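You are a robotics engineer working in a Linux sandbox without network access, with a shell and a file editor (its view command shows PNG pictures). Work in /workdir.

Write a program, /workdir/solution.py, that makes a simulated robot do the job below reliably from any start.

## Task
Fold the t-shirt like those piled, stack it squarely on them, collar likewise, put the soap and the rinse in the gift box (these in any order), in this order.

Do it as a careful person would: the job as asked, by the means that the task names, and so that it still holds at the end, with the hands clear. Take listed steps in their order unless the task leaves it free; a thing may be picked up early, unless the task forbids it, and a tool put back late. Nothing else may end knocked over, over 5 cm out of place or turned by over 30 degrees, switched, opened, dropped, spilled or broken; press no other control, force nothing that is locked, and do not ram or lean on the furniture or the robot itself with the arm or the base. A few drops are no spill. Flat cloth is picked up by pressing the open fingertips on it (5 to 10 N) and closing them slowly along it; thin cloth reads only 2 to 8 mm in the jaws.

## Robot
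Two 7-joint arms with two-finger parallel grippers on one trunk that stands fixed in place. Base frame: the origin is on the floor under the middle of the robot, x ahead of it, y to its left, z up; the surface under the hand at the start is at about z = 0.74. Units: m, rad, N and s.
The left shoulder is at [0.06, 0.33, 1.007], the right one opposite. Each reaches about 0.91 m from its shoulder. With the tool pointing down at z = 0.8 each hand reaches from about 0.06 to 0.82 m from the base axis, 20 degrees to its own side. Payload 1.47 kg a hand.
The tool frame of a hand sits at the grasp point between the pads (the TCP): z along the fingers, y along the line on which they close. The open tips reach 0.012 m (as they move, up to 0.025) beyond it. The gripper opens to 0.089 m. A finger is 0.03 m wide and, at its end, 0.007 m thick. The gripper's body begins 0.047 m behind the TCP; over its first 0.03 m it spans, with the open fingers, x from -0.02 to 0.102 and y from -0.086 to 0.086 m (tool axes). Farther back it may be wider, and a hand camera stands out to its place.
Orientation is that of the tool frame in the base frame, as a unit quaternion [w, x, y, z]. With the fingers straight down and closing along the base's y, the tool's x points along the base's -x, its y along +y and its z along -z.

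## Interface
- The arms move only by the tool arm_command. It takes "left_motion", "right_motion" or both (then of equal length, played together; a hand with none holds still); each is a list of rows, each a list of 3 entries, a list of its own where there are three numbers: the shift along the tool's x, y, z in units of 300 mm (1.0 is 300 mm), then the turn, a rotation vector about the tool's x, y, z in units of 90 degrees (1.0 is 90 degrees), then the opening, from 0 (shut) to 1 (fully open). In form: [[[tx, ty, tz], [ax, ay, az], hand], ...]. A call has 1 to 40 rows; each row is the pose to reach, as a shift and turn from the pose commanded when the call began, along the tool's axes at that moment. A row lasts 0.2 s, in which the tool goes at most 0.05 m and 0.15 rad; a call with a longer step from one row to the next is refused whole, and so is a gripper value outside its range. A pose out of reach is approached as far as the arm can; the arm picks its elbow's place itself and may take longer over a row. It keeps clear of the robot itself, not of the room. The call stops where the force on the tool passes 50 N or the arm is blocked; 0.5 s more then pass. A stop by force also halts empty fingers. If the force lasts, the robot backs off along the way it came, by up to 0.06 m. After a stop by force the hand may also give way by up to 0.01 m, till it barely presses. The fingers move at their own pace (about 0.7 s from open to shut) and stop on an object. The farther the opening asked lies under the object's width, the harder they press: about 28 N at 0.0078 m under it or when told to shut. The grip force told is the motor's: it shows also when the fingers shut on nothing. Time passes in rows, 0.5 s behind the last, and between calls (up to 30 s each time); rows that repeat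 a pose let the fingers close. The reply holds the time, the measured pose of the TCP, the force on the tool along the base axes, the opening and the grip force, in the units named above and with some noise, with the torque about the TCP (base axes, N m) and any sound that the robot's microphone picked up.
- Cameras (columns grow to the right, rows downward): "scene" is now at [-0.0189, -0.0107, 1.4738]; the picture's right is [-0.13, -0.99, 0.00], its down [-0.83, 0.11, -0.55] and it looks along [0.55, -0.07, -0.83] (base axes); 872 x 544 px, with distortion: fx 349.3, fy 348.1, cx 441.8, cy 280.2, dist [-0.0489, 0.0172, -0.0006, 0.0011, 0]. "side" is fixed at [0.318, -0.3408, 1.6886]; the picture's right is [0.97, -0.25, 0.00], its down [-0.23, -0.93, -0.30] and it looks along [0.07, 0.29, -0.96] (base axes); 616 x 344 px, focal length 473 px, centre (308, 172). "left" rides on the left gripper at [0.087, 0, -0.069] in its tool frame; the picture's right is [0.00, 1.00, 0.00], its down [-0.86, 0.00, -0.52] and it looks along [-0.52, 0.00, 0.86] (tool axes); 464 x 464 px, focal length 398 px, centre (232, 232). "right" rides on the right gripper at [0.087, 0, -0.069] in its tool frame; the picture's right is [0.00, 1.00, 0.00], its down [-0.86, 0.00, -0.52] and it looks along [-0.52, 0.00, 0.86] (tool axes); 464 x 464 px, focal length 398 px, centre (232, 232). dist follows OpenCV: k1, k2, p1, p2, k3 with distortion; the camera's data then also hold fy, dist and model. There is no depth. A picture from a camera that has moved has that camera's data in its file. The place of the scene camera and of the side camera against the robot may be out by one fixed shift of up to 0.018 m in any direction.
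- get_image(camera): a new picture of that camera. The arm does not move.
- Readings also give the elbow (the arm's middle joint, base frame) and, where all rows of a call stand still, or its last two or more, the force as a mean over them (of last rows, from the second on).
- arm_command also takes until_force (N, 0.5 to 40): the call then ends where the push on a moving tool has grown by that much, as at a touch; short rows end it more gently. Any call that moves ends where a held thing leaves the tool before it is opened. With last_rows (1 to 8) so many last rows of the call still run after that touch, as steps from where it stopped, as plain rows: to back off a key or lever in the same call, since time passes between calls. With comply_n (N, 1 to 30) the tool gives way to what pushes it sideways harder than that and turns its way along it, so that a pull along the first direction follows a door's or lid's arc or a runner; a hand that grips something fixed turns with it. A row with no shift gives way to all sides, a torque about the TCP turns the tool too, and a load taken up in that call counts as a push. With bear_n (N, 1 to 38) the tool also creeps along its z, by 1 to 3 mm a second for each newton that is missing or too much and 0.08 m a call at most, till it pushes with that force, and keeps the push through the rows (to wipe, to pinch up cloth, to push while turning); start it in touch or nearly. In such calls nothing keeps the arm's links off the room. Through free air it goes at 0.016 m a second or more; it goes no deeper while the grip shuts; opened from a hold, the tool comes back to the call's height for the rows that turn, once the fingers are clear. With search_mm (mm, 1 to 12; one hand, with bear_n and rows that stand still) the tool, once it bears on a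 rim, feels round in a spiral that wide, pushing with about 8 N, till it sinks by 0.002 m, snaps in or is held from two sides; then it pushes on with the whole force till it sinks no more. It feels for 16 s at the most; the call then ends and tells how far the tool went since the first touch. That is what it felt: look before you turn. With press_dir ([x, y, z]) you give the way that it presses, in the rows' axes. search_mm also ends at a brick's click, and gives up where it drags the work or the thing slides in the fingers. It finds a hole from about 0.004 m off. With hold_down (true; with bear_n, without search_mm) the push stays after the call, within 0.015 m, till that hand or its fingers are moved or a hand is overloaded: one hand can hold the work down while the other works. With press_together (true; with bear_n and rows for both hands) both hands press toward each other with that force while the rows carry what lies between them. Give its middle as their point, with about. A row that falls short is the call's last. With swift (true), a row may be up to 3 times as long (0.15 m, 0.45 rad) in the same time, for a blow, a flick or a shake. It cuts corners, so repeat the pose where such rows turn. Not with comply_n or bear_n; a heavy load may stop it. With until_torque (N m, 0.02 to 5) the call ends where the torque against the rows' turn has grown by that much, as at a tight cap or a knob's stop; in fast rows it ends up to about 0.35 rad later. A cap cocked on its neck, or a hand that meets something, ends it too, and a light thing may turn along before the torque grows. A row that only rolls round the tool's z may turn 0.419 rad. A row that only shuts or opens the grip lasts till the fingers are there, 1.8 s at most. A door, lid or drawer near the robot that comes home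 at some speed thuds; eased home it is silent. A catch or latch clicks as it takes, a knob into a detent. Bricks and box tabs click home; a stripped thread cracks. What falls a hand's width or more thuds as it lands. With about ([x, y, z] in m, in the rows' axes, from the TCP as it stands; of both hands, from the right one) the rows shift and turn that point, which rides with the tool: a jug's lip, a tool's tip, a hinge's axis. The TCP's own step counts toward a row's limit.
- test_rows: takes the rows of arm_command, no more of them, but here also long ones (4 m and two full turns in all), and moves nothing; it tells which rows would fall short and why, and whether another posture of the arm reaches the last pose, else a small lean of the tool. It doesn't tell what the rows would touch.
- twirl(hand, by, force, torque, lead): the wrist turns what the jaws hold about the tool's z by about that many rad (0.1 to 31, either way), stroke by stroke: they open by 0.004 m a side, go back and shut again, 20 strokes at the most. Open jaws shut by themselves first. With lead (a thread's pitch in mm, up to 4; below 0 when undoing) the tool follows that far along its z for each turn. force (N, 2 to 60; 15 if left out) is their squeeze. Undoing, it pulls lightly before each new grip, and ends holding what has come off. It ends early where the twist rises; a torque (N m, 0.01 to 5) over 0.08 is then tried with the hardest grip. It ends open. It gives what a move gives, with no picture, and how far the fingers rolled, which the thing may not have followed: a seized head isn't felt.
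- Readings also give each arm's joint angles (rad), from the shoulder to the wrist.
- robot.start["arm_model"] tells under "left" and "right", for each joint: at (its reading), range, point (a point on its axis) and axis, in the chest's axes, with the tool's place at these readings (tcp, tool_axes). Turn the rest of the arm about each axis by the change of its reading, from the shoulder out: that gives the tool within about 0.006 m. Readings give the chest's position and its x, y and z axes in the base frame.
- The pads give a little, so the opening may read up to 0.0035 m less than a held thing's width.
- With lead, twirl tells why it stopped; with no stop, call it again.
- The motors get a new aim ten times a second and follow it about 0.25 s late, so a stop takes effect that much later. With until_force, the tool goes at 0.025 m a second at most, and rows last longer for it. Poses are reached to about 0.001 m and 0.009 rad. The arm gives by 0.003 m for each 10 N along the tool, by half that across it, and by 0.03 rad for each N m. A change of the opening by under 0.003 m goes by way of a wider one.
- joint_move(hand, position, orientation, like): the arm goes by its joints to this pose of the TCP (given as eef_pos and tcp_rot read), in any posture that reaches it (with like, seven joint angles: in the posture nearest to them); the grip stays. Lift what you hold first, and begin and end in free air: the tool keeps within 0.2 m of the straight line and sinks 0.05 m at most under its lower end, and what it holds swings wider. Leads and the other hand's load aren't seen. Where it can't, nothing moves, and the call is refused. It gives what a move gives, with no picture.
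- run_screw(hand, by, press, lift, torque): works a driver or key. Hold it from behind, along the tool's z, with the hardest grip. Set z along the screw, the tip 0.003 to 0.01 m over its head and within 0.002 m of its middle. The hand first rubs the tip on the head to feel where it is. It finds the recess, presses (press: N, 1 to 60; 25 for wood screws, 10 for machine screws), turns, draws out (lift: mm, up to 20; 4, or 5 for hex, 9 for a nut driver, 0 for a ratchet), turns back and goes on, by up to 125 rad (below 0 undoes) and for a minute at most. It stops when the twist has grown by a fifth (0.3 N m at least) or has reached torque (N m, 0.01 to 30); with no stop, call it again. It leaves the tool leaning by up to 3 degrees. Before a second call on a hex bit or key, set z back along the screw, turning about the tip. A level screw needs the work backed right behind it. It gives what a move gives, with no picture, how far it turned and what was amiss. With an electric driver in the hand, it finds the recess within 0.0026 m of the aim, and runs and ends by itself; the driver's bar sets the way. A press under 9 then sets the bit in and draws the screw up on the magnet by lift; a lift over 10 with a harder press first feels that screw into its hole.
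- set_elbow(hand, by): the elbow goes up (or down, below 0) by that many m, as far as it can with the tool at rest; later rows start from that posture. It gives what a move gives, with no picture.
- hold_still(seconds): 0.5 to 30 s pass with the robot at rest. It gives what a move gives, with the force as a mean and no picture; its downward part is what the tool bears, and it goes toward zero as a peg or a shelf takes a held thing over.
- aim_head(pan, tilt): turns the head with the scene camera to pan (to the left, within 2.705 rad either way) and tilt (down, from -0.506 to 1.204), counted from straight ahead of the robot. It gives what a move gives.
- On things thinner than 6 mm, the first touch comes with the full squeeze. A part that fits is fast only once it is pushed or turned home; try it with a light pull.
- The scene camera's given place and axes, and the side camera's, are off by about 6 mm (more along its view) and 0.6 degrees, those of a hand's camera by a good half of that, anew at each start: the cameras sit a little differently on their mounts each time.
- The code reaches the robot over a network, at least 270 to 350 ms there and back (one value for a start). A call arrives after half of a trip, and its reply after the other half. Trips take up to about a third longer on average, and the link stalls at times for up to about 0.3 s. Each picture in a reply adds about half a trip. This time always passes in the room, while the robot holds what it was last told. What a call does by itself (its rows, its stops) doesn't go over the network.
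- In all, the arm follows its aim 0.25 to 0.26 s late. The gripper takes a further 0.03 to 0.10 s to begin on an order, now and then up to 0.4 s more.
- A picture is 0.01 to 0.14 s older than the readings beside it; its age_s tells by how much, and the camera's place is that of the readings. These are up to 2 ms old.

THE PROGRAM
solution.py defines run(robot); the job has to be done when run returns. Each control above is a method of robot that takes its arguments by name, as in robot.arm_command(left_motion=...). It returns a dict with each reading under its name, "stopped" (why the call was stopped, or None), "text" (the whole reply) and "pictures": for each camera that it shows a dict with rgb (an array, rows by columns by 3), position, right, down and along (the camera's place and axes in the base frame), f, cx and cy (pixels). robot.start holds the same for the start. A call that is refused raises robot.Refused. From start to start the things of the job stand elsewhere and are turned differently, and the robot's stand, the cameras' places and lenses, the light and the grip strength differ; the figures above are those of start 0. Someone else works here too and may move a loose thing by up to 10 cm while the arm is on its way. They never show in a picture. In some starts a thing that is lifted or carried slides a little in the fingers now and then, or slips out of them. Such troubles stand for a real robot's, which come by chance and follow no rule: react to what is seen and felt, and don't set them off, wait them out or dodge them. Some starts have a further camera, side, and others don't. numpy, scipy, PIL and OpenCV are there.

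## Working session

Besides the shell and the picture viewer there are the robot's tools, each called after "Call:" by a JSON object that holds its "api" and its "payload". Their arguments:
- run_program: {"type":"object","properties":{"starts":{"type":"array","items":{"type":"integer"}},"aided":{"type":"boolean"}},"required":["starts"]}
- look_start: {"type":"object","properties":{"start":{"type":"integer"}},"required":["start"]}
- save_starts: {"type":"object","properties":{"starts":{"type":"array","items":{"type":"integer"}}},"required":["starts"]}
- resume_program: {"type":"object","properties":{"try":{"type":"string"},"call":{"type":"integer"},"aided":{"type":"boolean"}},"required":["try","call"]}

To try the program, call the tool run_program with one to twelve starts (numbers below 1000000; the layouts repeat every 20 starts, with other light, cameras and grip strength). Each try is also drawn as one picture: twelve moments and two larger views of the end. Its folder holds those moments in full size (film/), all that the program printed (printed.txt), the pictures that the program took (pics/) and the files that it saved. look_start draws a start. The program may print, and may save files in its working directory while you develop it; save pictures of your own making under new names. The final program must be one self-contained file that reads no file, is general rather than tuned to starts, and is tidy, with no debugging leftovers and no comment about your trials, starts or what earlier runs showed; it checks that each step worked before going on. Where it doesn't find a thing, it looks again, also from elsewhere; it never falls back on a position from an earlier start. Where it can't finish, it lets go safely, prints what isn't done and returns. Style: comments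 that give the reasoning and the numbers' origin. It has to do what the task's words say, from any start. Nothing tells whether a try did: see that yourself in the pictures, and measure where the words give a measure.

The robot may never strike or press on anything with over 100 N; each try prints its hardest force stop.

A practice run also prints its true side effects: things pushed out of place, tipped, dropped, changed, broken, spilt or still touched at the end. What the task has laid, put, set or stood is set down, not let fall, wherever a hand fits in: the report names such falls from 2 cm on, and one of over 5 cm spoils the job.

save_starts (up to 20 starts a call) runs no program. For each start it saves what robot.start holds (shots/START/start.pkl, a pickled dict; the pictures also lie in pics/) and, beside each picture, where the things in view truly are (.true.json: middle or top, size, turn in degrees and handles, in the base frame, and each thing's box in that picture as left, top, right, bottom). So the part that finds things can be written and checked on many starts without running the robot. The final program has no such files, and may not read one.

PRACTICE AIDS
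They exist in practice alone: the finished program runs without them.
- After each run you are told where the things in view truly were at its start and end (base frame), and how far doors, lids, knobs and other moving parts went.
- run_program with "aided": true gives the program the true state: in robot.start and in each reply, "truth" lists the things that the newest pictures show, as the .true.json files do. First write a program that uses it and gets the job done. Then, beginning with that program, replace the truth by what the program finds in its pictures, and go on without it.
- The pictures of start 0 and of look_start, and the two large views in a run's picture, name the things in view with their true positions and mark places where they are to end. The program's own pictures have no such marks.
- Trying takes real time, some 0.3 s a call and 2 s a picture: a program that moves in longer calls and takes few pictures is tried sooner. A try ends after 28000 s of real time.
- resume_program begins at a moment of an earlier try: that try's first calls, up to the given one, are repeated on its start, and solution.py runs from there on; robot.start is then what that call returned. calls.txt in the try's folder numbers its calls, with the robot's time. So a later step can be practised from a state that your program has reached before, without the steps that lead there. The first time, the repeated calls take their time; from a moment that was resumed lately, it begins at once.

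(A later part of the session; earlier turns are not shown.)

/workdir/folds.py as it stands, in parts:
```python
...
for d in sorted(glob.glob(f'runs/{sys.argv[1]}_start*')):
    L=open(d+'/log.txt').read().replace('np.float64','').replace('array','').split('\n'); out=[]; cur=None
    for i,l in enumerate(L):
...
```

Call:
{"api": "run_program", "payload": {"starts": [420,422,423,425,426,428,429,430,432,435,436,439], "aided": true}}

```text
start 420: the program ran to its end; ended at 832 s after 341 calls; force stops 0; side effects: none; picture: runs/016_start420/film.png
truly, at the start (base frame, m): tie-dyed t-shirt middle [0.455, 0.016, 0.772], its own corners (two of the hem, then the upper outer ends) [[0.534, 0.021, 0.741], [0.462, 0.012, 0.741], [0.406, 0.114, 0.741], [0.51, -0.061, 0.741]], the middle of its top edge [0.371, 0.038, 0.745], 21% lying open; soap middle [0.541, -0.335, 0.761], turned -105.0 degrees; gift box top [0.348, -0.293, 0.753], turned -93.0 degrees; rinse middle [0.579, -0.168, 0.758], turned 179.0 degrees; bandana middle [0.586, -0.46, 0.765], its own corners [[0.565, -0.48, 0.741], [0.492, -0.407, 0.747], [0.572, -0.509, 0.765], [0.708, -0.466, 0.741]], 17% lying open; gift board middle [0.418, -0.297, 0.744], turned -93.0 degrees; gift box middle [0.348, -0.293, 0.766], turned -93.0 degrees
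truly, at the end (base frame, m): tie-dyed t-shirt middle [0.414, 0.403, 0.826], its own corners (two of the hem, then the upper outer ends) [[0.519, 0.41, 0.822], [0.474, 0.385, 0.819], [0.414, 0.313, 0.822], [0.469, 0.428, 0.829]], the middle of its top edge [0.519, 0.358, 0.813], 28% lying open; soap middle [0.318, -0.308, 0.765], turned -93.0 degrees; gift box top [0.348, -0.293, 0.753], turned -93.0 degrees; rinse middle [0.36, -0.271, 0.771], turned -93.0 degrees; folded stock shirt middle [0.422, 0.398, 0.801], turned -114.0 degrees; folded stock shirt middle [0.419, 0.393, 0.78], turned -113.0 degrees; folded stock shirt middle [0.428, 0.397, 0.759], turned -115.0 degrees; bandana middle [0.586, -0.46, 0.765], its own corners [[0.565, -0.48, 0.741], [0.492, -0.407, 0.747], [0.572, -0.509, 0.765], [0.708, -0.466, 0.741]], 17% lying open; market board middle [0.426, 0.395, 0.744], turned -114.0 degrees; gift board middle [0.418, -0.297, 0.744], turned -93.0 degrees; gift box middle [0.348, -0.293, 0.766], turned -93.0 degrees

start 422: the program ran to its end; ended at 580 s after 237 calls; force stops 0; side effects: airer was pushed out of place; airer is still touched; picture: runs/016_start422/film.png
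truly, at the start (base frame, m): tie-dyed t-shirt middle [0.555, -0.084, 0.772], its own corners (two of the hem, then the upper outer ends) [[0.634, -0.08, 0.741], [0.562, -0.088, 0.741], [0.506, 0.014, 0.741], [0.61, -0.161, 0.741]], the middle of its top edge [0.471, -0.062, 0.745], 21% lying open; soap middle [0.631, -0.292, 0.758], turned 132.0 degrees; gift box top [0.43, -0.394, 0.753], turned -89.0 degrees; rinse middle [0.665, -0.432, 0.785], turned -140.0 degrees; folded stock shirt middle [0.525, 0.205, 0.801], turned -87.0 degrees; folded stock shirt middle [0.524, 0.199, 0.78], turned -86.0 degrees; gift box middle [0.43, -0.394, 0.766], turned -89.0 degrees; folded stock shirt middle [0.536, 0.206, 0.759], turned -89.0 degrees; market board middle [0.529, 0.204, 0.744], turned -87.0 degrees; gift board middle [0.5, -0.392, 0.744], turned -89.0 degrees
truly, at the end (base frame, m): tie-dyed t-shirt middle [0.546, -0.12, 0.746], its own corners (two of the hem, then the upper outer ends) [[0.78, -0.004, 0.751], [0.742, -0.272, 0.756], [0.466, -0.16, 0.76], [0.446, 0.08, 0.756]], the middle of its top edge [0.353, -0.148, 0.742], 74% lying open; soap middle [0.432, -0.582, 0.752], turned 130.0 degrees; gift box top [0.435, -0.467, 0.753], turned -90.0 degrees; rinse middle [0.668, -0.441, 0.785], turned -138.0 degrees; gift box middle [0.435, -0.467, 0.766], turned -90.0 degrees; gift board middle [0.503, -0.404, 0.744], turned -88.0 degrees; folded stock shirt middle [0.525, 0.205, 0.801], turned -87.0 degrees; folded stock shirt middle [0.524, 0.199, 0.78], turned -86.0 degrees; folded stock shirt middle [0.536, 0.206, 0.759], turned -89.0 degrees; bandana middle [0.686, -0.56, 0.765], its own corners [[0.665, -0.58, 0.741], [0.592, -0.507, 0.747],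 [0.672, -0.609, 0.765], [0.808, -0.566, 0.741]], 17% lying open; market board middle [0.529, 0.204, 0.744], turned -87.0 degrees
Stopped: the arms cannot get clear. Not done: fold the t-shirt and stack it on the pile; put the soap and the rinse in the gift box.

start 423: the program ran to its end; ended at 775 s after 287 calls; force stops 0; side effects: none; picture: runs/016_start423/film.png
truly, at the start (base frame, m): tie-dyed t-shirt middle [0.511, 0.034, 0.772], its own corners (two of the hem, then the upper outer ends) [[0.432, 0.03, 0.741], [0.504, 0.038, 0.741], [0.56, -0.064, 0.741], [0.456, 0.111, 0.741]], the middle of its top edge [0.595, 0.012, 0.745], 20% lying open; soap middle [0.591, -0.113, 0.752], turned 98.0 degrees; gift box top [0.388, -0.302, 0.753], turned -89.0 degrees; rinse middle [0.501, -0.359, 0.785], turned -171.0 degrees; gift box middle [0.388, -0.302, 0.766], turned -89.0 degrees; gift board middle [0.458, -0.301, 0.744], turned -89.0 degrees; bandana middle [0.636, -0.46, 0.765], its own corners [[0.615, -0.48, 0.741], [0.542, -0.407, 0.747], [0.622, -0.509, 0.765], [0.758, -0.466, 0.741]], 17% lying open
truly, at the end (base frame, m): tie-dyed t-shirt middle [0.464, -0.147, 0.762], its own corners (two of the hem, then the upper outer ends) [[0.54, -0.093, 0.748], [0.658, -0.13, 0.745], [0.597, -0.126, 0.754], [0.306, -0.146, 0.752]], the middle of its top edge [0.364, -0.137, 0.754], 22% lying open; soap middle [0.382, -0.433, 0.752], turned 97.0 degrees; gift box top [0.388, -0.302, 0.753], turned -89.0 degrees; rinse middle [0.501, -0.359, 0.785], turned -171.0 degrees; folded stock shirt middle [0.451, 0.428, 0.801], turned -98.0 degrees; folded stock shirt middle [0.449, 0.422, 0.78], turned -97.0 degrees; folded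 stock shirt middle [0.459, 0.418, 0.759], turned -100.0 degrees; market board middle [0.455, 0.426, 0.744], turned -98.0 degrees; bandana middle [0.636, -0.46, 0.765], its own corners [[0.615, -0.48, 0.741], [0.542, -0.407, 0.747], [0.622, -0.509, 0.765], [0.758, -0.466, 0.741]], 17% lying open; gift board middle [0.458, -0.301, 0.744], turned -89.0 degrees; gift box middle [0.388, -0.302, 0.766], turned -89.0 degrees
Stopped: dev time limit. Not done: fold the t-shirt and stack it on the pile; put the soap and the rinse in the gift box.

start 425: the program ran to its end; ended at 838 s after 345 calls; force stops 0; side effects: none; picture: runs/016_start425/film.png
truly, at the start (base frame, m): tie-dyed t-shirt middle [0.461, 0.084, 0.772], its own corners (two of the hem, then the upper outer ends) [[0.382, 0.08, 0.741], [0.454, 0.088, 0.741], [0.51, -0.014, 0.741], [0.406, 0.161, 0.741]], the middle of its top edge [0.545, 0.062, 0.745], 20% lying open; soap middle [0.596, -0.143, 0.757], turned 165.0 degrees; gift box top [0.34, -0.207, 0.753], turned -97.0 degrees; rinse middle [0.466, -0.158, 0.785], turned -150.0 degrees; gift box middle [0.34, -0.207, 0.766], turned -97.0 degrees; gift board middle [0.409, -0.215, 0.744], turned -97.0 degrees; bandana middle [0.586, -0.41, 0.765], its own corners [[0.565, -0.43, 0.741], [0.492, -0.357, 0.747], [0.572, -0.459, 0.765], [0.708, -0.416, 0.741]], 17% lying open
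truly, at the end (base frame, m): tie-dyed t-shirt middle [0.417, 0.481, 0.825], its own corners (two of the hem, then the upper outer ends) [[0.521, 0.503, 0.825], [0.482, 0.453, 0.827], [0.434, 0.5, 0.825], [0.431, 0.589, 0.79]], the middle of its top edge [0.519, 0.422, 0.807], 29% lying open; soap middle [0.642, -0.119, 0.752], turned 164.0 degrees; gift box top [0.34, -0.207, 0.753], turned -97.0 degrees; rinse middle [0.351, -0.336, 0.776], turned -149.0 degrees; folded stock shirt middle [0.409, 0.48, 0.801], turned -104.0 degrees; folded stock shirt middle [0.407, 0.475, 0.78], turned -103.0 degrees; bandana middle [0.586, -0.41, 0.765], its own corners [[0.565, -0.43, 0.741], [0.492, -0.357, 0.747], [0.572, -0.459, 0.765], [0.708, -0.416, 0.741]], 17% lying open; folded stock shirt middle [0.417, 0.474, 0.759], turned -106.0 degrees; market board middle [0.414, 0.478, 0.744], turned -104.0 degrees; gift board middle [0.409, -0.215, 0.744], turned -97.0 degrees; gift box middle [0.34, -0.207, 0.766], turned -97.0 degrees
Stopped: dev time limit. Not done: fold the t-shirt and stack it on the pile; put the soap and the rinse in the gift box.

start 426: the program ran to its end; ended at 848 s after 342 calls; force stops 0; side effects: none; picture: runs/016_start426/film.png
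truly, at the start (base frame, m): tie-dyed t-shirt middle [0.455, 0.016, 0.772], its own corners (two of the hem, then the upper outer ends) [[0.534, 0.021, 0.741], [0.462, 0.012, 0.741], [0.406, 0.114, 0.741], [0.51, -0.061, 0.741]], the middle of its top edge [0.371, 0.038, 0.745], 21% lying open; soap middle [0.596, -0.292, 0.759], turned -88.0 degrees; gift box top [0.348, -0.273, 0.753], turned -88.0 degrees; rinse middle [0.564, -0.217, 0.785], turned -61.0 degrees; bandana middle [0.586, -0.46, 0.765], its own corners [[0.565, -0.48, 0.741], [0.492, -0.407, 0.747], [0.572, -0.509, 0.765], [0.708, -0.466, 0.741]], 17% lying open; gift board middle [0.418, -0.271, 0.744], turned -88.0 degrees; gift box middle [0.348, -0.273, 0.766], turned -88.0 degrees
truly, at the end (base frame, m): tie-dyed t-shirt middle [0.415, 0.41, 0.824], its own corners (two of the hem, then the upper outer ends) [[0.519, 0.425, 0.826], [0.487, 0.366, 0.822], [0.422, 0.375, 0.83], [0.417, 0.524, 0.777]], the middle of its top edge [0.527, 0.357, 0.812], 28% lying open; soap middle [0.376, -0.257, 0.765], turned -88.0 degrees; gift box top [0.349, -0.273, 0.753], turned -88.0 degrees; rinse middle [0.313, -0.285, 0.789], turned -39.0 degrees; folded stock shirt middle [0.423, 0.417, 0.801], turned -109.0 degrees; folded stock shirt middle [0.42, 0.411, 0.78], turned -107.0 degrees; bandana middle [0.586, -0.46, 0.765], its own corners [[0.565, -0.48, 0.741], [0.492, -0.407, 0.747], [0.572, -0.509, 0.765], [0.708, -0.466, 0.741]], 17% lying open; folded stock shirt middle [0.43, 0.413, 0.759], turned -110.0 degrees; market board middle [0.427, 0.414, 0.744], turned -109.0 degrees; gift board middle [0.418, -0.271, 0.744], turned -88.0 degrees; gift box middle [0.349, -0.273, 0.766], turned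 -88.0 degrees

start 428: the program ran to its end; ended at 867 s after 344 calls; force stops 0; side effects: none; picture: runs/016_start428/film.png
truly, at the start (base frame, m): tie-dyed t-shirt middle [0.455, -0.034, 0.772], its own corners (two of the hem, then the upper outer ends) [[0.534, -0.029, 0.741], [0.462, -0.038, 0.741], [0.406, 0.064, 0.741], [0.51, -0.111, 0.741]], the middle of its top edge [0.371, -0.012, 0.745], 21% lying open; soap middle [0.586, -0.302, 0.758], turned -127.0 degrees; gift box top [0.332, -0.334, 0.753], turned -92.0 degrees; rinse middle [0.398, -0.469, 0.758], turned 174.0 degrees; gift box middle [0.332, -0.334, 0.766], turned -92.0 degrees; gift board middle [0.402, -0.337, 0.744], turned -92.0 degrees; bandana middle [0.586, -0.51, 0.765], its own corners [[0.565, -0.53, 0.741], [0.492, -0.457, 0.747], [0.572, -0.559, 0.765], [0.709, -0.516, 0.741]], 17% lying open
truly, at the end (base frame, m): tie-dyed t-shirt middle [0.435, 0.367, 0.826], its own corners (two of the hem, then the upper outer ends) [[0.524, 0.348, 0.818], [0.502, 0.33, 0.82], [0.417, 0.266, 0.803], [0.476, 0.427, 0.828]], the middle of its top edge [0.537, 0.324, 0.813], 28% lying open; soap middle [0.3, -0.349, 0.765], turned -92.0 degrees; gift box top [0.334, -0.334, 0.753], turned -93.0 degrees; rinse middle [0.371, -0.32, 0.771], turned -2.0 degrees; folded stock shirt middle [0.437, 0.366, 0.801], turned -115.0 degrees; folded stock shirt middle [0.434, 0.361, 0.78], turned -114.0 degrees; folded stock shirt middle [0.443, 0.366, 0.759], turned -116.0 degrees; bandana middle [0.586, -0.51, 0.765], its own corners [[0.565, -0.53, 0.741], [0.492, -0.457, 0.747], [0.572, -0.559, 0.765], [0.709, -0.516, 0.741]], 17% lying open; market board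 middle [0.44, 0.363, 0.744], turned -115.0 degrees; gift board middle [0.402, -0.337, 0.744], turned -92.0 degrees; gift box middle [0.334, -0.334, 0.766], turned -93.0 degrees

start 429: the program ran to its end; ended at 794 s after 283 calls; force stops 0; side effects: none; picture: runs/016_start429/film.png
truly, at the start (base frame, m): tie-dyed t-shirt middle [0.561, -0.066, 0.772], its own corners (two of the hem, then the upper outer ends) [[0.482, -0.07, 0.741], [0.554, -0.062, 0.741], [0.61, -0.164, 0.741], [0.506, 0.011, 0.741]], the middle of its top edge [0.645, -0.088, 0.745], 20% lying open; soap middle [0.696, -0.449, 0.758], turned 87.0 degrees; gift box top [0.446, -0.399, 0.753], turned -93.0 degrees; rinse middle [0.599, -0.464, 0.785], turned -41.0 degrees; gift box middle [0.446, -0.399, 0.766], turned -93.0 degrees; folded stock shirt middle [0.506, 0.214, 0.801], turned -106.0 degrees; folded stock shirt middle [0.503, 0.208, 0.78], turned -105.0 degrees; gift board middle [0.516, -0.403, 0.744], turned -93.0 degrees; folded stock shirt middle [0.513, 0.209, 0.759], turned -108.0 degrees; market board middle [0.509, 0.211, 0.744], turned -106.0 degrees; bandana middle [0.686, -0.56, 0.765], its own corners [[0.665, -0.58, 0.741], [0.592, -0.507, 0.747], [0.672, -0.609, 0.765], [0.809, -0.566, 0.741]], 17% lying open
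truly, at the end (base frame, m): tie-dyed t-shirt middle [0.549, -0.154, 0.748], its own corners (two of the hem, then the upper outer ends) [[0.781, -0.048, 0.744], [0.756, -0.197, 0.767], [0.446, -0.268, 0.755], [0.484, -0.02, 0.748]], the middle of its top edge [0.355, -0.167, 0.742], 68% lying open; soap middle [0.706, -0.462, 0.757], turned 89.0 degrees; gift box top [0.452, -0.48, 0.753], turned -91.0 degrees; rinse middle [0.604, -0.479, 0.785], turned -39.0 degrees; gift box middle [0.452, -0.48, 0.766], turned -91.0 degrees; gift board middle [0.519, -0.419, 0.744], turned -91.0 degrees; folded stock shirt middle [0.506, 0.214, 0.801], turned -106.0 degrees; folded stock shirt middle [0.503, 0.208, 0.78], turned -105.0 degrees; folded stock shirt middle [0.513, 0.209, 0.759], turned -108.0 degrees; bandana middle [0.686, -0.56, 0.765], its own corners [[0.665, -0.58, 0.741], [0.592, -0.507, 0.747], [0.672, -0.609, 0.765], [0.809, -0.566, 0.741]], 17% lying open; market board middle [0.509, 0.211, 0.744], turned -106.0 degrees
Stopped: dev time limit. Not done: fold the t-shirt and stack it on the pile; put the soap and the rinse in the gift box.

start 430: the program ran to its end; ended at 736 s after 311 calls; force stops 0; side effects: none; picture: runs/016_start430/film.png
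truly, at the start (base frame, m): tie-dyed t-shirt middle [0.461, -0.066, 0.772], its own corners (two of the hem, then the upper outer ends) [[0.382, -0.07, 0.741], [0.454, -0.062, 0.741], [0.51, -0.164, 0.741], [0.406, 0.011, 0.741]], the middle of its top edge [0.545, -0.088, 0.745], 20% lying open; soap middle [0.458, -0.242, 0.752], turned 67.0 degrees; gift box top [0.372, -0.39, 0.753], turned -93.0 degrees; rinse middle [0.489, -0.342, 0.785], turned -112.0 degrees; gift box middle [0.372, -0.39, 0.766], turned -93.0 degrees; gift board middle [0.442, -0.394, 0.744], turned -93.0 degrees; bandana middle [0.586, -0.56, 0.765], its own corners [[0.565, -0.58, 0.741], [0.492, -0.507, 0.747], [0.572, -0.609, 0.765], [0.708, -0.566, 0.741]], 17% lying open; folded stock shirt middle [0.414, 0.282, 0.801], turned -81.0 degrees; folded stock shirt middle [0.414, 0.276, 0.78], turned -80.0 degrees; folded stock shirt middle [0.425, 0.288, 0.759], turned -82.0 degrees; market board middle [0.418, 0.282, 0.744], turned -81.0 degrees
truly, at the end (base frame, m): tie-dyed t-shirt middle [0.409, 0.28, 0.825], its own corners (two of the hem, then the upper outer ends) [[0.464, 0.314, 0.819], [0.487, 0.273, 0.823], [0.481, 0.2, 0.818], [0.444, 0.343, 0.825]], the middle of its top edge [0.524, 0.308, 0.812], 28% lying open; soap middle [0.334, -0.408, 0.765], turned 87.0 degrees; gift box top [0.372, -0.391, 0.753], turned -93.0 degrees; rinse middle [0.404, -0.401, 0.789], turned -94.0 degrees; folded stock shirt middle [0.414, 0.282, 0.801], turned -81.0 degrees; gift board middle [0.442, -0.394, 0.744], turned -93.0 degrees; folded stock shirt middle [0.414, 0.276, 0.78], turned -80.0 degrees; gift box middle [0.372, -0.391, 0.766], turned -93.0 degrees; bandana middle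 [0.586, -0.56, 0.765], its own corners [[0.565, -0.58, 0.741], [0.492, -0.507, 0.747], [0.572, -0.609, 0.765], [0.708, -0.566, 0.741]], 17% lying open; folded stock shirt middle [0.425, 0.288, 0.759], turned -82.0 degrees; market board middle [0.418, 0.282, 0.744], turned -81.0 degrees

start 432: the program ran to its end; ended at 798 s after 319 calls; force stops 0; side effects: none; picture: runs/016_start432/film.png
truly, at the start (base frame, m): tie-dyed t-shirt middle [0.505, 0.016, 0.772], its own corners (two of the hem, then the upper outer ends) [[0.584, 0.02, 0.741], [0.512, 0.012, 0.741], [0.456, 0.114, 0.741], [0.56, -0.061, 0.741]], the middle of its top edge [0.421, 0.038, 0.745], 21% lying open; soap middle [0.537, -0.272, 0.761], turned 150.0 degrees; gift box top [0.398, -0.283, 0.753], turned -90.0 degrees; rinse middle [0.689, -0.236, 0.758], turned 89.0 degrees; gift box middle [0.398, -0.283, 0.766], turned -90.0 degrees; gift board middle [0.468, -0.283, 0.744], turned -90.0 degrees; bandana middle [0.636, -0.46, 0.765], its own corners [[0.615, -0.48, 0.741], [0.542, -0.407, 0.747], [0.622, -0.509, 0.765], [0.758, -0.466, 0.741]], 17% lying open
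truly, at the end (base frame, m): tie-dyed t-shirt middle [0.419, 0.393, 0.825], its own corners (two of the hem, then the upper outer ends) [[0.529, 0.422, 0.826], [0.505, 0.373, 0.831], [0.467, 0.397, 0.819], [0.458, 0.466, 0.826]], the middle of its top edge [0.523, 0.373, 0.823], 26% lying open; soap middle [0.431, -0.265, 0.765], turned 93.0 degrees; gift box top [0.396, -0.283, 0.753], turned -90.0 degrees; rinse middle [0.362, -0.292, 0.771], turned 0.0 degrees; folded stock shirt middle [0.418, 0.395, 0.801], turned -95.0 degrees; folded stock shirt middle [0.417, 0.389, 0.78], turned -94.0 degrees; folded stock shirt middle [0.427, 0.388, 0.759], turned -97.0 degrees; market board middle [0.423, 0.393, 0.744], turned -95.0 degrees; bandana middle [0.636, -0.46, 0.765], its own corners [[0.615, -0.48, 0.741], [0.542, -0.407, 0.747], [0.622, -0.509, 0.765], [0.758, -0.466, 0.741]], 17% lying open; gift board middle [0.468, -0.283, 0.744], turned -90.0 degrees; gift box middle [0.396, -0.283, 0.766], turned -90.0 degrees

start 435: the program ran to its end; ended at 848 s after 318 calls; force stops 0; side effects: none; picture: runs/016_start435/film.png
truly, at the start (base frame, m): tie-dyed t-shirt middle [0.461, -0.016, 0.772], its own corners (two of the hem, then the upper outer ends) [[0.382, -0.02, 0.741], [0.454, -0.012, 0.741], [0.51, -0.114, 0.741], [0.406, 0.061, 0.741]], the middle of its top edge [0.545, -0.038, 0.745], 20% lying open; soap middle [0.611, -0.237, 0.757], turned 171.0 degrees; gift box top [0.357, -0.313, 0.753], turned -90.0 degrees; rinse middle [0.656, -0.345, 0.758], turned -87.0 degrees; bandana middle [0.586, -0.51, 0.765], its own corners [[0.565, -0.53, 0.741], [0.492, -0.457, 0.747], [0.572, -0.559, 0.765], [0.709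, -0.516, 0.741]], 17% lying open; gift box middle [0.357, -0.313, 0.766], turned -90.0 degrees; gift board middle [0.427, -0.313, 0.744], turned -90.0 degrees; folded stock shirt middle [0.42, 0.308, 0.801], turned -88.0 degrees; folded stock shirt middle [0.419, 0.302, 0.78], turned -87.0 degrees; folded stock shirt middle [0.43, 0.308, 0.759], turned -90.0 degrees; market board middle [0.424, 0.307, 0.744], turned -88.0 degrees
truly, at the end (base frame, m): tie-dyed t-shirt middle [0.5, -0.063, 0.746], its own corners (two of the hem, then the upper outer ends) [[0.708, 0.104, 0.751], [0.666, -0.137, 0.754], [0.377, -0.237, 0.75], [0.405, 0.074, 0.745]], the middle of its top edge [0.303, -0.082, 0.742], 84% lying open; soap middle [0.36, -0.451, 0.752], turned -11.0 degrees; gift box top [0.357, -0.313, 0.753], turned -90.0 degrees; rinse middle [0.656, -0.345, 0.758], turned -87.0 degrees; folded stock shirt middle [0.42, 0.308, 0.801], turned -88.0 degrees; folded stock shirt middle [0.419, 0.302, 0.78], turned -87.0 degrees; bandana middle [0.586, -0.51, 0.765], its own corners [[0.565, -0.53, 0.741], [0.492, -0.457, 0.747], [0.572, -0.559, 0.765], [0.709, -0.516, 0.741]], 17% lying open; folded stock shirt middle [0.43, 0.308, 0.759], turned -90.0 degrees; gift board middle [0.427, -0.313, 0.744], turned -90.0 degrees; market board middle [0.424, 0.307, 0.744], turned -88.0 degrees; gift box middle [0.357, -0.313, 0.766], turned -90.0 degrees
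Stopped: dev time limit. Not done: fold the t-shirt and stack it on the pile; put the soap and the rinse in the gift box.

start 436: the program ran to its end; ended at 853 s after 334 calls; force stops 0; side effects: none; picture: runs/016_start436/film.png
truly, at the start (base frame, m): tie-dyed t-shirt middle [0.611, -0.016, 0.772], its own corners (two of the hem, then the upper outer ends) [[0.532, -0.02, 0.741], [0.604, -0.012, 0.741], [0.66, -0.114, 0.741], [0.556, 0.061, 0.741]], the middle of its top edge [0.695, -0.038, 0.745], 20% lying open; soap middle [0.711, -0.371, 0.761], turned 47.0 degrees; gift box top [0.519, -0.339, 0.753], turned -89.0 degrees; rinse middle [0.698, -0.204, 0.758], turned -178.0 degrees; gift box middle [0.519, -0.339, 0.766], turned -89.0 degrees; gift board middle [0.589, -0.337, 0.744], turned -89.0 degrees; bandana middle [0.736, -0.51, 0.765], its own corners [[0.715, -0.53, 0.741], [0.642, -0.457, 0.747], [0.722, -0.559, 0.765], [0.859, -0.516, 0.741]], 17% lying open; folded stock shirt middle [0.551, 0.356, 0.801], turned -72.0 degrees
truly, at the end (base frame, m): tie-dyed t-shirt middle [0.587, 0.0, 0.749], its own corners (two of the hem, then the upper outer ends) [[0.617, -0.221, 0.742], [0.426, -0.143, 0.742], [0.499, 0.097, 0.773], [0.649, 0.032, 0.741]], the middle of its top edge [0.65, 0.126, 0.742], 65% lying open; soap middle [0.711, -0.371, 0.761], turned 47.0 degrees; gift box top [0.519, -0.339, 0.753], turned -89.0 degrees; rinse middle [0.526, -0.478, 0.758], turned 0.0 degrees; folded stock shirt middle [0.551, 0.356, 0.801], turned -72.0 degrees; folded stock shirt middle [0.552, 0.351, 0.78], turned -71.0 degrees; gift box middle [0.519, -0.339, 0.766], turned -89.0 degrees; folded stock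 shirt middle [0.561, 0.361, 0.759], turned -74.0 degrees; market board middle [0.556, 0.357, 0.744], turned -73.0 degrees; gift board middle [0.589, -0.337, 0.744], turned -89.0 degrees; bandana middle [0.736, -0.51, 0.765], its own corners [[0.715, -0.53, 0.741], [0.642, -0.457, 0.747], [0.722, -0.559, 0.765], [0.859, -0.516, 0.741]], 17% lying open
Stopped: dev time limit. Not done: fold the t-shirt and stack it on the pile; put the soap and the rinse in the gift box.

start 439: the program ran to its end; ended at 752 s after 290 calls; force stops 0; side effects: none; picture: runs/016_start439/film.png
truly, at the start (base frame, m): tie-dyed t-shirt middle [0.461, 0.034, 0.772], its own corners (two of the hem, then the upper outer ends) [[0.382, 0.03, 0.741], [0.454, 0.038, 0.741], [0.51, -0.064, 0.741], [0.406, 0.111, 0.741]], the middle of its top edge [0.545, 0.012, 0.745], 20% lying open; soap middle [0.6, -0.284, 0.758], turned -145.0 degrees; gift box top [0.35, -0.304, 0.753], turned -91.0 degrees; rinse middle [0.479, -0.177, 0.776], turned 48.0 degrees; bandana middle [0.586, -0.46, 0.765], its own corners [[0.565, -0.48, 0.741], [0.492, -0.407, 0.747], [0.572, -0.509, 0.765], [0.708, -0.466, 0.741]], 17% lying open; gift box middle [0.35, -0.304, 0.766], turned -91.0 degrees; gift board middle [0.42, -0.305, 0.744], turned -91.0 degrees; folded stock shirt middle [0.409, 0.353, 0.801], turned -95.0 degrees; folded stock shirt middle [0.408, 0.348, 0.78], turned -94.0 degrees; folded stock shirt middle [0.418, 0.347, 0.759], turned -97.0 degrees
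truly, at the end (base frame, m): tie-dyed t-shirt middle [0.472, 0.045, 0.75], its own corners (two of the hem, then the upper outer ends) [[0.463, -0.136, 0.745], [0.277, -0.086, 0.742], [0.294, 0.146, 0.756], [0.65, 0.05, 0.747]], the middle of its top edge [0.546, 0.169, 0.751], 65% lying open; soap middle [0.6, -0.284, 0.758], turned -145.0 degrees; gift box top [0.35, -0.304, 0.753], turned -91.0 degrees; rinse middle [0.357, -0.44, 0.776], turned 49.0 degrees; folded stock shirt middle [0.409, 0.353, 0.801], turned -95.0 degrees; folded stock shirt middle [0.408, 0.348, 0.78], turned -94.0 degrees; bandana middle [0.586, -0.46, 0.765], its own corners [[0.565, -0.48, 0.741], [0.492, -0.407, 0.747], [0.572, -0.509, 0.765], [0.708, -0.466, 0.741]], 17% lying open; folded stock shirt middle [0.418, 0.347, 0.759], turned -97.0 degrees; market board middle [0.413, 0.352, 0.744], turned -95.0 degrees; gift board middle [0.42, -0.305, 0.744], turned -91.0 degrees; gift box middle [0.35, -0.304, 0.766], turned -91.0 degrees
Stopped: dev time limit. Not done: fold the t-shirt and stack it on the pile; put the soap and the rinse in the gift box.
```

```bash
cd /workdir; tail -32 runs/016_start422/log.txt | sed 's/np.float64//g; s/, /,/g' | cut -c1-250; grep -l airer -r shots/*/pics/*.true.json 2>/dev/null | head -20
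```

```text
   > the left forearm leant on something,up to 29 N
   > stops so far: 4
   > stopped in row 2 (left hand): the arm was blocked (forearm on something outside); the commanded pose is now the measured one
c=0.53[ 1754s t=568.1] travel STOP SHORT l:[0.511,0.393,0.968] y=3.10 l=[-0.01,0.04] g=0.0890 F=[0.3,0.0,-0.7] e=0.04 r:[0.5,-0.42,1.0] y=3.14 l=[0.0,0.0] g=0.0887 F=[0.6,0.1,0.4] e=0.01
   > the left forearm leant on something,up to 46 N
   > hardest press of base,trunk or arm so far: 39 N
   > stops so far: 5
   > stopped in row 2 (left hand): the arm was blocked (upper arm on something outside); the commanded pose is now the measured one
c=0.54[ 1756s t=570.1] travel STOP SHORT l:[0.505,0.4,0.959] y=3.10 l=[-0.02,0.02] g=0.0890 F=[0.2,-0.2,0.6] e=0.04 r:[0.5,-0.42,1.0] y=3.14 l=[0.0,0.0] g=0.0887 F=[-0.7,0.2,0.2] e=0.01
   > the left forearm leant on something,up to 29 N
   > hardest press of base,trunk or arm so far: 53 N
   > stops so far: 6
   > stopped in row 1 (left hand): the arm was blocked (upper arm on something outside); the commanded pose is now the measured one
c=0.54[ 1758s t=572.4] travel STOP SHORT l:[0.5,0.409,0.955] y=3.12 l=[-0.02,0.01] g=0.0890 F=[0.6,0.5,-0.1] e=0.04 r:[0.5,-0.42,1.0] y=3.14 l=[0.0,0.0] g=0.0887 F=[1.1,0.0,0.4] e=0.01
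   > the left forearm leant on something,up to 31 N
   > hardest press of base,trunk or arm so far: 53 N
   > stops so far: 7
   > stopped in row 1 (left hand): the arm was blocked (upper arm on something outside); the commanded pose is now the measured one
c=0.54[ 1759s t=574.4] travel STOP SHORT l:[0.495,0.418,0.96] y=3.12 l=[-0.02,-0.0] g=0.0890 F=[0.1,-0.8,-0.1] e=0.04 r:[0.5,-0.42,1.0] y=3.14 l=[0.0,0.0] g=0.0887 F=[0.1,-0.5,0.4] e=0.01
   > the left forearm leant on something,up to 29 N
   > hardest press of base,trunk or arm so far: 53 N
   > stops so far: 8
   > stopped in row 1 (left hand): the arm was blocked (forearm on something outside); the commanded pose is now the measured one
c=0.54[ 1760s t=576.4] travel STOP SHORT l:[0.491,0.423,0.957] y=3.13 l=[-0.02,-0.01] g=0.0890 F=[-0.4,0.3,-0.4] e=0.04 r:[0.5,-0.42,1.0] y=3.14 l=[0.0,0.0] g=0.0887 F=[-0.9,0.2,0.7] e=0.01
   > the left forearm leant on something,up to 30 N
   > hardest press of base,trunk or arm so far: 53 N
   > stops so far: 9
   > stopped in row 1 (left hand): the arm was blocked (forearm on something outside); the commanded pose is now the measured one
c=0.54[ 1761s t=577.4] travel  l:[0.5,0.42,1.0] y=3.14 l=[0.0,0.0] g=0.0890 F=[0.9,-0.9,-0.5] e=0.04 r:[0.5,-0.42,1.0] y=3.14 l=[0.0,0.0] g=0.0887 F=[0.2,0.0,0.0] e=0.01
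   > the left forearm leant on something,up to 26 N
   > hardest press of base,trunk or arm so far: 53 N
   > stops so far: 9
```

View /workdir/runs/016_start422/film.png

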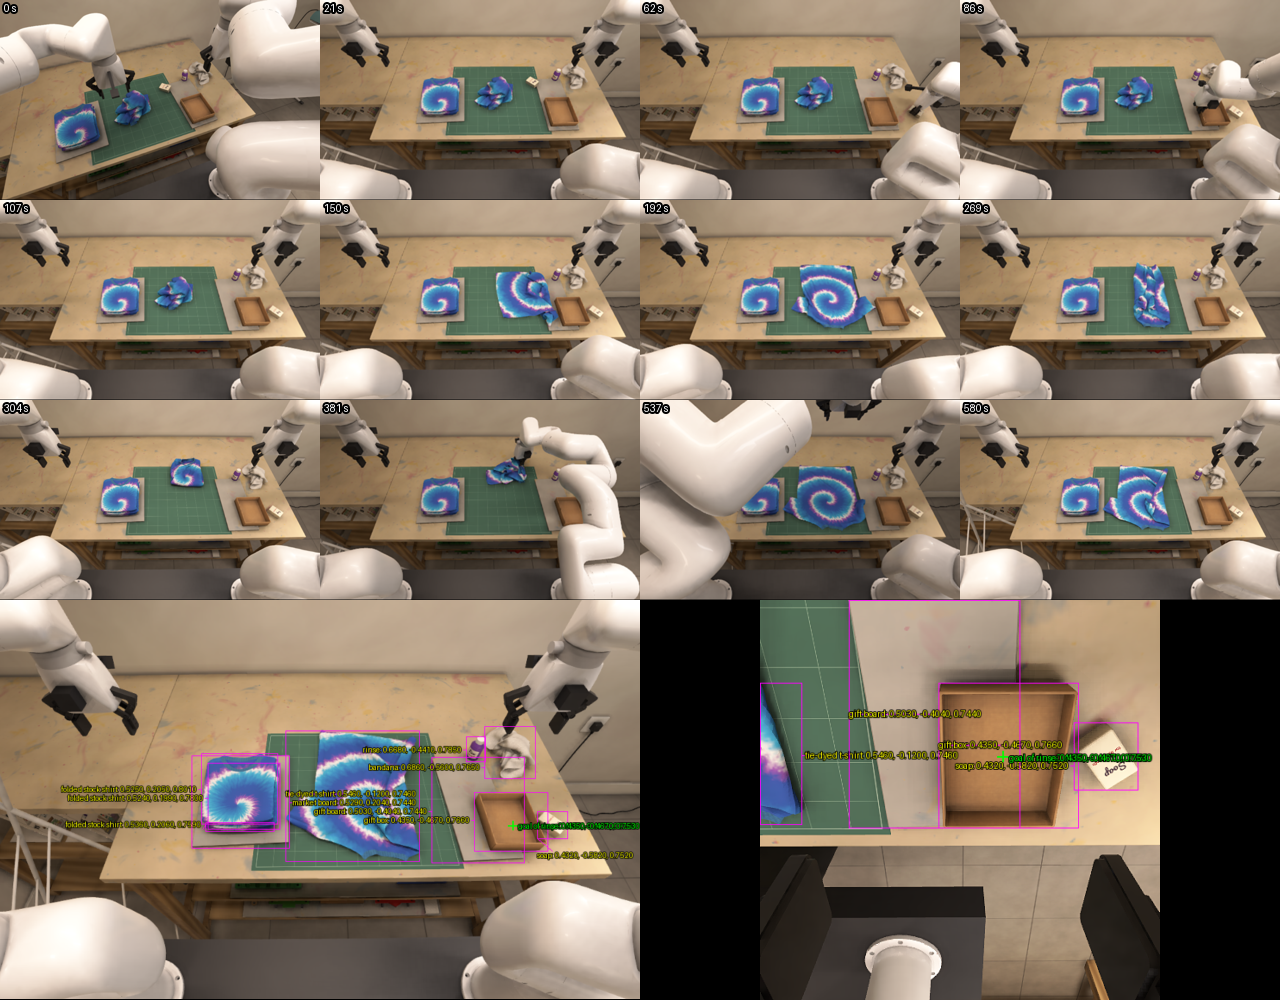

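```bash
cd /workdir; n=$(grep -n "leant\|blocked" runs/016_start422/log.txt | head -1 | cut -d: -f1); sed -n "$((n-12)),$((n+12))p" runs/016_start422/log.txt | sed 's/np.float64//g; s/, /,/g' | cut -c1-260; grep -h "^   >" runs/01[236]_*/log.txt | sed 's/[0-9.]\+/N/g' | cut -c1-110 | sort | uniq -c | sort -rn | head -30; ls runs/016_start422/film; tail -32 runs/016_start422/calls.txt | head -14
```

```text
c=0.46[  833s t=313.9] travel  l:[0.5,0.42,1.0] y=3.14 l=[0.0,0.0] g=0.0884 F=[-0.4,-0.2,-0.5] e=0.01 r:[0.781,-0.089,0.855] y=3.93 l=[0.25,0.26] g=0.0396 F=[0.6,-0.5,-0.4] e=0.02
c=0.46[  834s t=315.9] travel  l:[0.5,0.42,1.0] y=3.14 l=[0.0,0.0] g=0.0884 F=[-0.3,1.0,0.4] e=0.01 r:[0.796,-0.084,0.791] y=3.93 l=[0.25,0.26] g=0.0396 F=[-0.4,-0.7,0.4] e=0.02
c=0.46[  841s t=317.9] touch  l:[0.5,0.42,1.0] y=3.14 l=[0.0,0.0] g=0.0884 F=[0.3,0.7,-0.3] e=0.01 r:[0.796,-0.084,0.761] y=3.93 l=[0.25,0.26] g=0.0396 F=[-0.5,0.6,-0.4] e=0.02
c=0.47[  864s t=321.5] pinch  SHORT l:[0.5,0.42,1.0] y=3.14 l=[0.0,0.0] g=0.0884 F=[0.1,0.9,0.2] e=0.01 r:[0.804,-0.077,0.747] y=3.93 l=[0.26,0.26] g=0.0049 F=[-0.3,0.8,6.4] e=0.02
c=0.32[  893s t=325.8] lift  l:[0.5,0.42,1.0] y=3.14 l=[0.0,0.0] g=0.0884 F=[0.6,-0.5,0.4] e=0.01 r:[0.33,-0.052,1.3] y=3.93 l=[0.14,0.04] g=0.0042 F=[0.2,0.6,-1.4] e=0.01
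c=0.30[  906s t=328.1] shake  l:[0.5,0.42,1.0] y=3.14 l=[0.0,0.0] g=0.0884 F=[0.0,0.1,-0.5] e=0.01 r:[0.33,-0.052,1.3] y=3.93 l=[0.14,0.04] g=0.0042 F=[-0.6,0.7,-1.1] e=0.01
c=0.31[  939s t=332.9] lay  l:[0.5,0.42,1.0] y=3.14 l=[0.0,0.0] g=0.0884 F=[0.2,-0.2,-0.6] e=0.01 r:[0.79,-0.252,0.755] y=3.93 l=[0.14,-0.06] g=0.0042 F=[-0.3,0.9,1.3] e=0.01
c=0.54[  952s t=334.6] release  l:[0.5,0.42,1.0] y=3.14 l=[0.0,0.0] g=0.0884 F=[-0.3,-0.6,0.7] e=0.01 r:[0.79,-0.252,0.79] y=3.93 l=[0.14,-0.06] g=0.0394 F=[-0.7,-0.4,-1.1] e=0.01
c=0.54[  963s t=336.7] travel  l:[0.5,0.42,1.0] y=3.14 l=[0.0,0.0] g=0.0884 F=[0.5,0.0,0.3] e=0.01 r:[0.774,-0.254,0.855] y=3.93 l=[0.14,-0.06] g=0.0394 F=[0.1,-0.2,-0.4] e=0.01
c=0.54[  964s t=338.7] travel  l:[0.5,0.42,1.0] y=3.14 l=[0.0,0.0] g=0.0884 F=[0.0,0.1,-0.1] e=0.01 r:[0.5,-0.42,1.0] y=3.14 l=[0.0,0.0] g=0.0889 F=[-0.1,-0.7,0.5] e=0.00
c=0.13[  967s t=341.6] travel  l:[0.511,-0.13,1.194] y=3.14 l=[0.59,-0.05] g=0.0884 F=[1.2,0.2,1.8] e=0.08 r:[0.5,-0.42,1.0] y=3.14 l=[0.0,0.0] g=0.0889 F=[-0.2,-0.8,0.4] e=0.00
c=0.13[  970s t=344.8] travel  l:[0.5,0.42,1.0] y=3.14 l=[0.0,0.0] g=0.0884 F=[-0.2,-0.4,0.4] e=0.23 r:[0.5,-0.42,1.0] y=3.14 l=[0.0,0.0] g=0.0889 F=[-0.7,0.4,-0.8] e=0.00
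   > the left forearm leant on something,up to 6 N
c=0.51[  975s t=350.7] travel  l:[0.501,0.419,1.0] y=3.14 l=[0.0,-0.0] g=0.0884 F=[1.1,0.2,-0.2] e=0.00 r:[0.651,-0.229,1.195] y=3.14 l=[0.54,0.0] g=0.0889 F=[-0.5,0.3,0.2] e=0.01
view 8 [ 0.678 -0.229]
fit Pose([0.646,-0.2441],314.1,-1,misfit 0.754) 0.032799999999999996
hem guesses [(Pose([0.5115,-0.3784],230.4,1,misfit 0.480),0.22),(Pose([0.5108,-0.3777],-129.8,1,misfit 0.480),0.32)]
hang [ 0.548 -0.271  0.742] 0.1 ('right',)
c=0.51[  980s t=355.7] travel  l:[0.501,0.419,1.0] y=3.14 l=[0.0,-0.0] g=0.0884 F=[0.5,-0.1,-0.4] e=0.00 r:[0.5,-0.42,1.0] y=3.14 l=[0.0,0.0] g=0.0889 F=[-0.2,0.1,-0.7] e=0.00
c=0.53[  982s t=357.9] travel  l:[0.501,0.419,1.0] y=3.14 l=[0.0,-0.0] g=0.0884 F=[-0.7,0.6,-1.2] e=0.00 r:[0.533,-0.273,0.855] y=3.41 l=[-0.0,0.0] g=0.0397 F=[-0.8,0.1,-0.1] e=0.00
c=0.53[  984s t=359.9] travel  l:[0.501,0.419,1.0] y=3.14 l=[0.0,-0.0] g=0.0884 F=[-0.7,0.2,-0.8] e=0.00 r:[0.548,-0.271,0.791] y=3.41 l=[-0.0,0.0] g=0.0397 F=[0.2,0.0,-0.6] e=0.01
c=0.53[  992s t=361.9] touch  l:[0.501,0.419,1.0] y=3.14 l=[0.0,-0.0] g=0.0884 F=[-0.9,-0.5,-0.1] e=0.00 r:[0.548,-0.271,0.761] y=3.41 l=[-0.0,0.0] g=0.0397 F=[-0.3,-0.6,0.5] e=0.01
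c=0.53[ 1052s t=369.2] pinch  SHORT l:[0.501,0.419,1.0] y=3.14 l=[0.0,-0.0] g=0.0884 F=[0.8,-0.2,0.6] e=0.00 r:[0.551,-0.272,0.746] y=3.41 l=[0.01,0.0] g=0.0070 F=[-0.2,-0.6,6.7] e=0.01
c=0.34[ 1084s t=373.0] lift  l:[0.501,0.419,1.0] y=3.14 l=[0.0,-0.0] g=0.0884 F=[0.3,0.4,-0.7] e=0.00 r:[0.33,-0.052,1.3] y=3.41 l=[0.14,0.04] g=0.0062 F=[1.0,0.0,-1.5] e=0.01
c=0.32[ 1107s t=376.4] shake  l:[0.501,0.419,1.0] y=3.14 l=[0.0,-0.0] g=0.0884 F=[0.9,0.2,0.2] e=0.00 r:[0.33,-0.052,1.3] y=3.41 l=[0.14,0.04] g=0.0062 F=[0.3,0.0,-0.7] e=0.00
    232    > stopped in row N (right hand): the force on the tool changed by as much as was asked; the commanded pose 
    123    > stops so far: N, the hardest at N N
     77    > stopped in row N (left hand): the force on the tool changed by as much as was asked; the commanded pose n
     23    > the left forearm leant on something, up to N N
     21    > right hand out of reach, approached as far as the arm can: row N (row N: the arm is stretched; short by N
     17    > stops so far: N
     10    > left hand out of reach, approached as far as the arm can: row N (row N: the arm is stretched; short by N 
      6    > hardest press of base, trunk or arm so far: N N
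      4    > stopped in row N (right hand): the held thing left the tool; the commanded pose is now the measured one
      3    > stopped in row N (left hand): the arm was blocked (upper arm on something outside); the commanded pose is
      3    > stopped in row N (left hand): the arm was blocked (forearm on something outside); the commanded pose is n
      2    > stopped in row N (right hand): the force on the tool passed its limit at N N (the readings are from after
      2    > right hand out of reach, approached as far as the arm can: row N (row N: joint N at its end (N is at the 
      1    > stopped in row N (left hand): the force on the tool passed its limit at N N (the readings are from after 
      1    > left hand out of reach, approached as far as the arm can: row N (row N: the arm would meet the other arm;
00_0s.png
01_21s.png
02_62s.png
03_86s.png
04_107s.png
05_150s.png
06_192s.png
07_269s.png
08_304s.png
09_381s.png
10_537s.png
11_580s.png
206 508.5 s arm_command
207 511.0 s arm_command
208 513.2 s arm_command
209 519.3 s arm_command
210 521.2 s arm_command
211 525.7 s arm_command
212 528.5 s arm_command
213 530.7 s arm_command
214 532.9 s arm_command
215 534.7 s joint_move
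216 537.5 s arm_command
217 537.8 s get_image
218 542.4 s arm_command
219 545.0 s joint_move
```

```bash
cd /workdir; for f in runs/0*/log.txt; do c=$(grep -c "leant" $f); [ $c -gt 0 ] && echo $f $c; done; grep -B1 "leant" runs/0*/log.txt | grep -v "^--" | sed 's/np.float64//g; s/, /,/g; s/runs.//; s/.log.txt//; s/F=[^]]*\]//g; s/g=[0-9.]*//g' | cut -c1-200 | grep -v "016_start422" | head -40; grep -n "t=5[3-6][0-9]\.\|leant" runs/016_start422/log.txt | sed 's/, /,/g; s/F=[^]]*\]//g; s/g=[0-9.]*//g' | cut -c1-190 | head -40; grep -n "start [0-9]*:.*side effects" log.txt | head -3; ls runs/016_start422/pics | tail
```

```text
runs/010_start247/log.txt 1
runs/011_start297/log.txt 3
runs/012_start350/log.txt 1
runs/013_start390/log.txt 1
runs/016_start422/log.txt 19
runs/016_start429/log.txt 1
runs/016_start430/log.txt 1
010_start247-c=-0.02[ 1458s t=337.6] travel  l:[0.5,0.42,1.0] y=3.14 l=[0.0,0.0]   e=0.20 r:[0.5,-0.42,1.0] y=3.14 l=[0.0,0.0]   e=0.00
010_start247:   > the left forearm leant on something,up to 11 N
011_start297-c=-0.01[ 1601s t=489.7] travel STOP SHORT l:[0.34,-0.174,0.914] y=2.79 l=[-0.16,-0.27]   e=0.03 r:[0.504,-0.157,0.932] y=3.10 l=[0.09,0.07]   e=0.00
011_start297:   > the left wrist leant on something,up to 210 N
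011_start297-   > left hand out of reach,approached as far as the arm can: row 2 (row 2: the arm would meet the other arm; short by 0.065 m and 0.175 rad)
011_start297:   > the left wrist leant on something,up to 472 N
011_start297-   > left hand out of reach,approached as far as the arm can: row 1 (row 1: the arm would meet the other arm; short by 0.073 m and 0.052 rad)
011_start297:   > the left wrist leant on something,up to 64 N
012_start350-c=0.07[  727s t=274.7] travel  l:[0.5,0.42,1.0] y=3.14 l=[0.0,0.0]   e=0.15 r:[0.5,-0.42,1.0] y=3.14 l=[0.0,0.0]   e=0.13
012_start350:   > the left forearm leant on something,up to 9 N
013_start390-c=0.04[ 1736s t=590.9] travel  l:[0.5,0.42,1.0] y=3.14 l=[0.0,0.0]   e=0.21 r:[0.5,-0.42,1.0] y=3.14 l=[0.0,0.0]   e=0.01
013_start390:   > the left forearm leant on something,up to 5 N
016_start429-c=0.08[  780s t=268.4] travel  l:[0.5,0.42,1.0] y=3.14 l=[0.0,0.0]   e=0.17 r:[0.5,-0.42,1.0] y=3.14 l=[0.0,0.0]   e=0.02
016_start429:   > the left forearm leant on something,up to 5 N
016_start430-c=0.06[  800s t=287.8] travel  l:[0.5,0.42,1.0] y=3.14 l=[0.0,0.0]   e=0.13 r:[0.5,-0.42,1.0] y=3.14 l=[0.0,0.0]   e=0.05
016_start430:   > the left forearm leant on something,up to 8 N
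180:   > the left forearm leant on something,up to 6 N
262:c=0.13[ 1683s t=530.7] travel  l:[0.771,-0.002,0.855] y=1.57 l=[0.41,-0.19]   e=0.14 r:[0.77,-0.295,0.855] y=1.57 l=[0.13,-0.07]   e=0.02
263:c=0.14[ 1685s t=532.9] travel  l:[0.5,0.42,1.0] y=3.14 l=[0.0,0.0]   e=0.22 r:[0.5,-0.42,1.0] y=3.14 l=[0.0,0.0]   e=0.02
264:   > the left forearm leant on something,up to 7 N
265:c=0.13[ 1687s t=537.5] travel  l:[0.518,-0.13,1.194] y=3.14 l=[0.59,-0.05]   e=0.07 r:[0.5,-0.42,1.0] y=3.14 l=[0.0,0.0]   e=0.01
266:   > the left forearm leant on something,up to 22 N
276:c=0.13[ 1693s t=542.4] travel  l:[0.5,0.42,1.0] y=3.14 l=[0.0,0.0]   e=0.23 r:[0.5,-0.42,1.0] y=3.14 l=[0.0,0.0]   e=0.01
277:   > the left forearm leant on something,up to 7 N
279:c=0.51[ 1696s t=546.4] travel  l:[0.465,0.358,0.949] y=2.98 l=[-0.42,0.26]   e=0.13 r:[0.473,-0.326,0.855] y=3.12 l=[0.0,0.04]   e=0.01
280:   > the left forearm leant on something,up to 20 N
282:c=0.51[ 1697s t=548.4] travel  l:[0.465,0.358,0.949] y=2.98 l=[-0.42,0.26]   e=0.12 r:[0.489,-0.326,0.791] y=3.12 l=[0.0,0.04]   e=0.02
283:   > the left forearm leant on something,up to 20 N
285:c=0.52[ 1703s t=550.9] touch  l:[0.465,0.358,0.949] y=2.98 l=[-0.42,0.26]   e=0.12 r:[0.489,-0.326,0.75] y=3.12 l=[0.0,0.04]   e=0.03
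286:   > the left forearm leant on something,up to 18 N
288:c=0.52[ 1715s t=553.3] pinch  l:[0.465,0.358,0.949] y=2.98 l=[-0.42,0.26]   e=0.12 r:[0.492,-0.327,0.749] y=3.12 l=[0.0,0.05]   e=0.03
289:   > the left forearm leant on something,up to 19 N
291:c=0.34[ 1731s t=556.2] fold  l:[0.465,0.358,0.949] y=2.98 l=[-0.42,0.26]   e=0.12 r:[0.493,-0.146,0.752] y=3.12 l=[0.0,0.0]   e=0.05
292:   > the left forearm leant on something,up to 20 N
294:c=0.30[ 1741s t=558.0] sweep  l:[0.465,0.358,0.949] y=2.98 l=[-0.42,0.26]   e=0.12 r:[0.494,-0.106,0.785] y=3.12 l=[0.0,0.0]   e=0.05
295:   > the left forearm leant on something,up to 19 N
297:c=0.29[ 1746s t=559.5] travel  l:[0.465,0.358,0.949] y=2.98 l=[-0.42,0.26]   e=0.12 r:[0.478,-0.114,0.855] y=3.12 l=[0.0,0.0]   e=0.02
298:   > the left forearm leant on something,up to 19 N
300:c=0.29[ 1748s t=561.6] travel  l:[0.5,0.42,1.0] y=3.14 l=[0.0,0.0]   e=0.15 r:[0.5,-0.42,1.0] y=3.14 l=[0.0,0.0]   e=0.01
301:   > the left forearm leant on something,up to 23 N
303:c=0.21[ 1751s t=565.3] travel STOP SHORT l:[0.548,0.321,0.946] y=2.99 l=[0.0,0.16]   e=0.04 r:[0.5,-0.42,1.0] y=3.14 l=[0.0,0.0]   e=0.01
304:   > the left forearm leant on something,up to 29 N
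307:c=0.53[ 1754s t=568.1] travel STOP SHORT l:[0.511,0.393,0.968] y=3.10 l=[-0.01,0.04]   e=0.04 r:[0.5,-0.42,1.0] y=3.14 l=[0.0,0.0]   e=0.01
308:   > the left forearm leant on something,up to 46 N
313:   > the left forearm leant on something,up to 29 N
318:   > the left forearm leant on something,up to 31 N
323:   > the left forearm leant on something,up to 29 N
328:   > the left forearm leant on something,up to 30 N
333:   > the left forearm leant on something,up to 26 N
226_right.json
226_right.png
242_left.json
242_left.png
244_left.json
244_left.png
261_left.json
261_left.png
274_left.json
274_left.png
```

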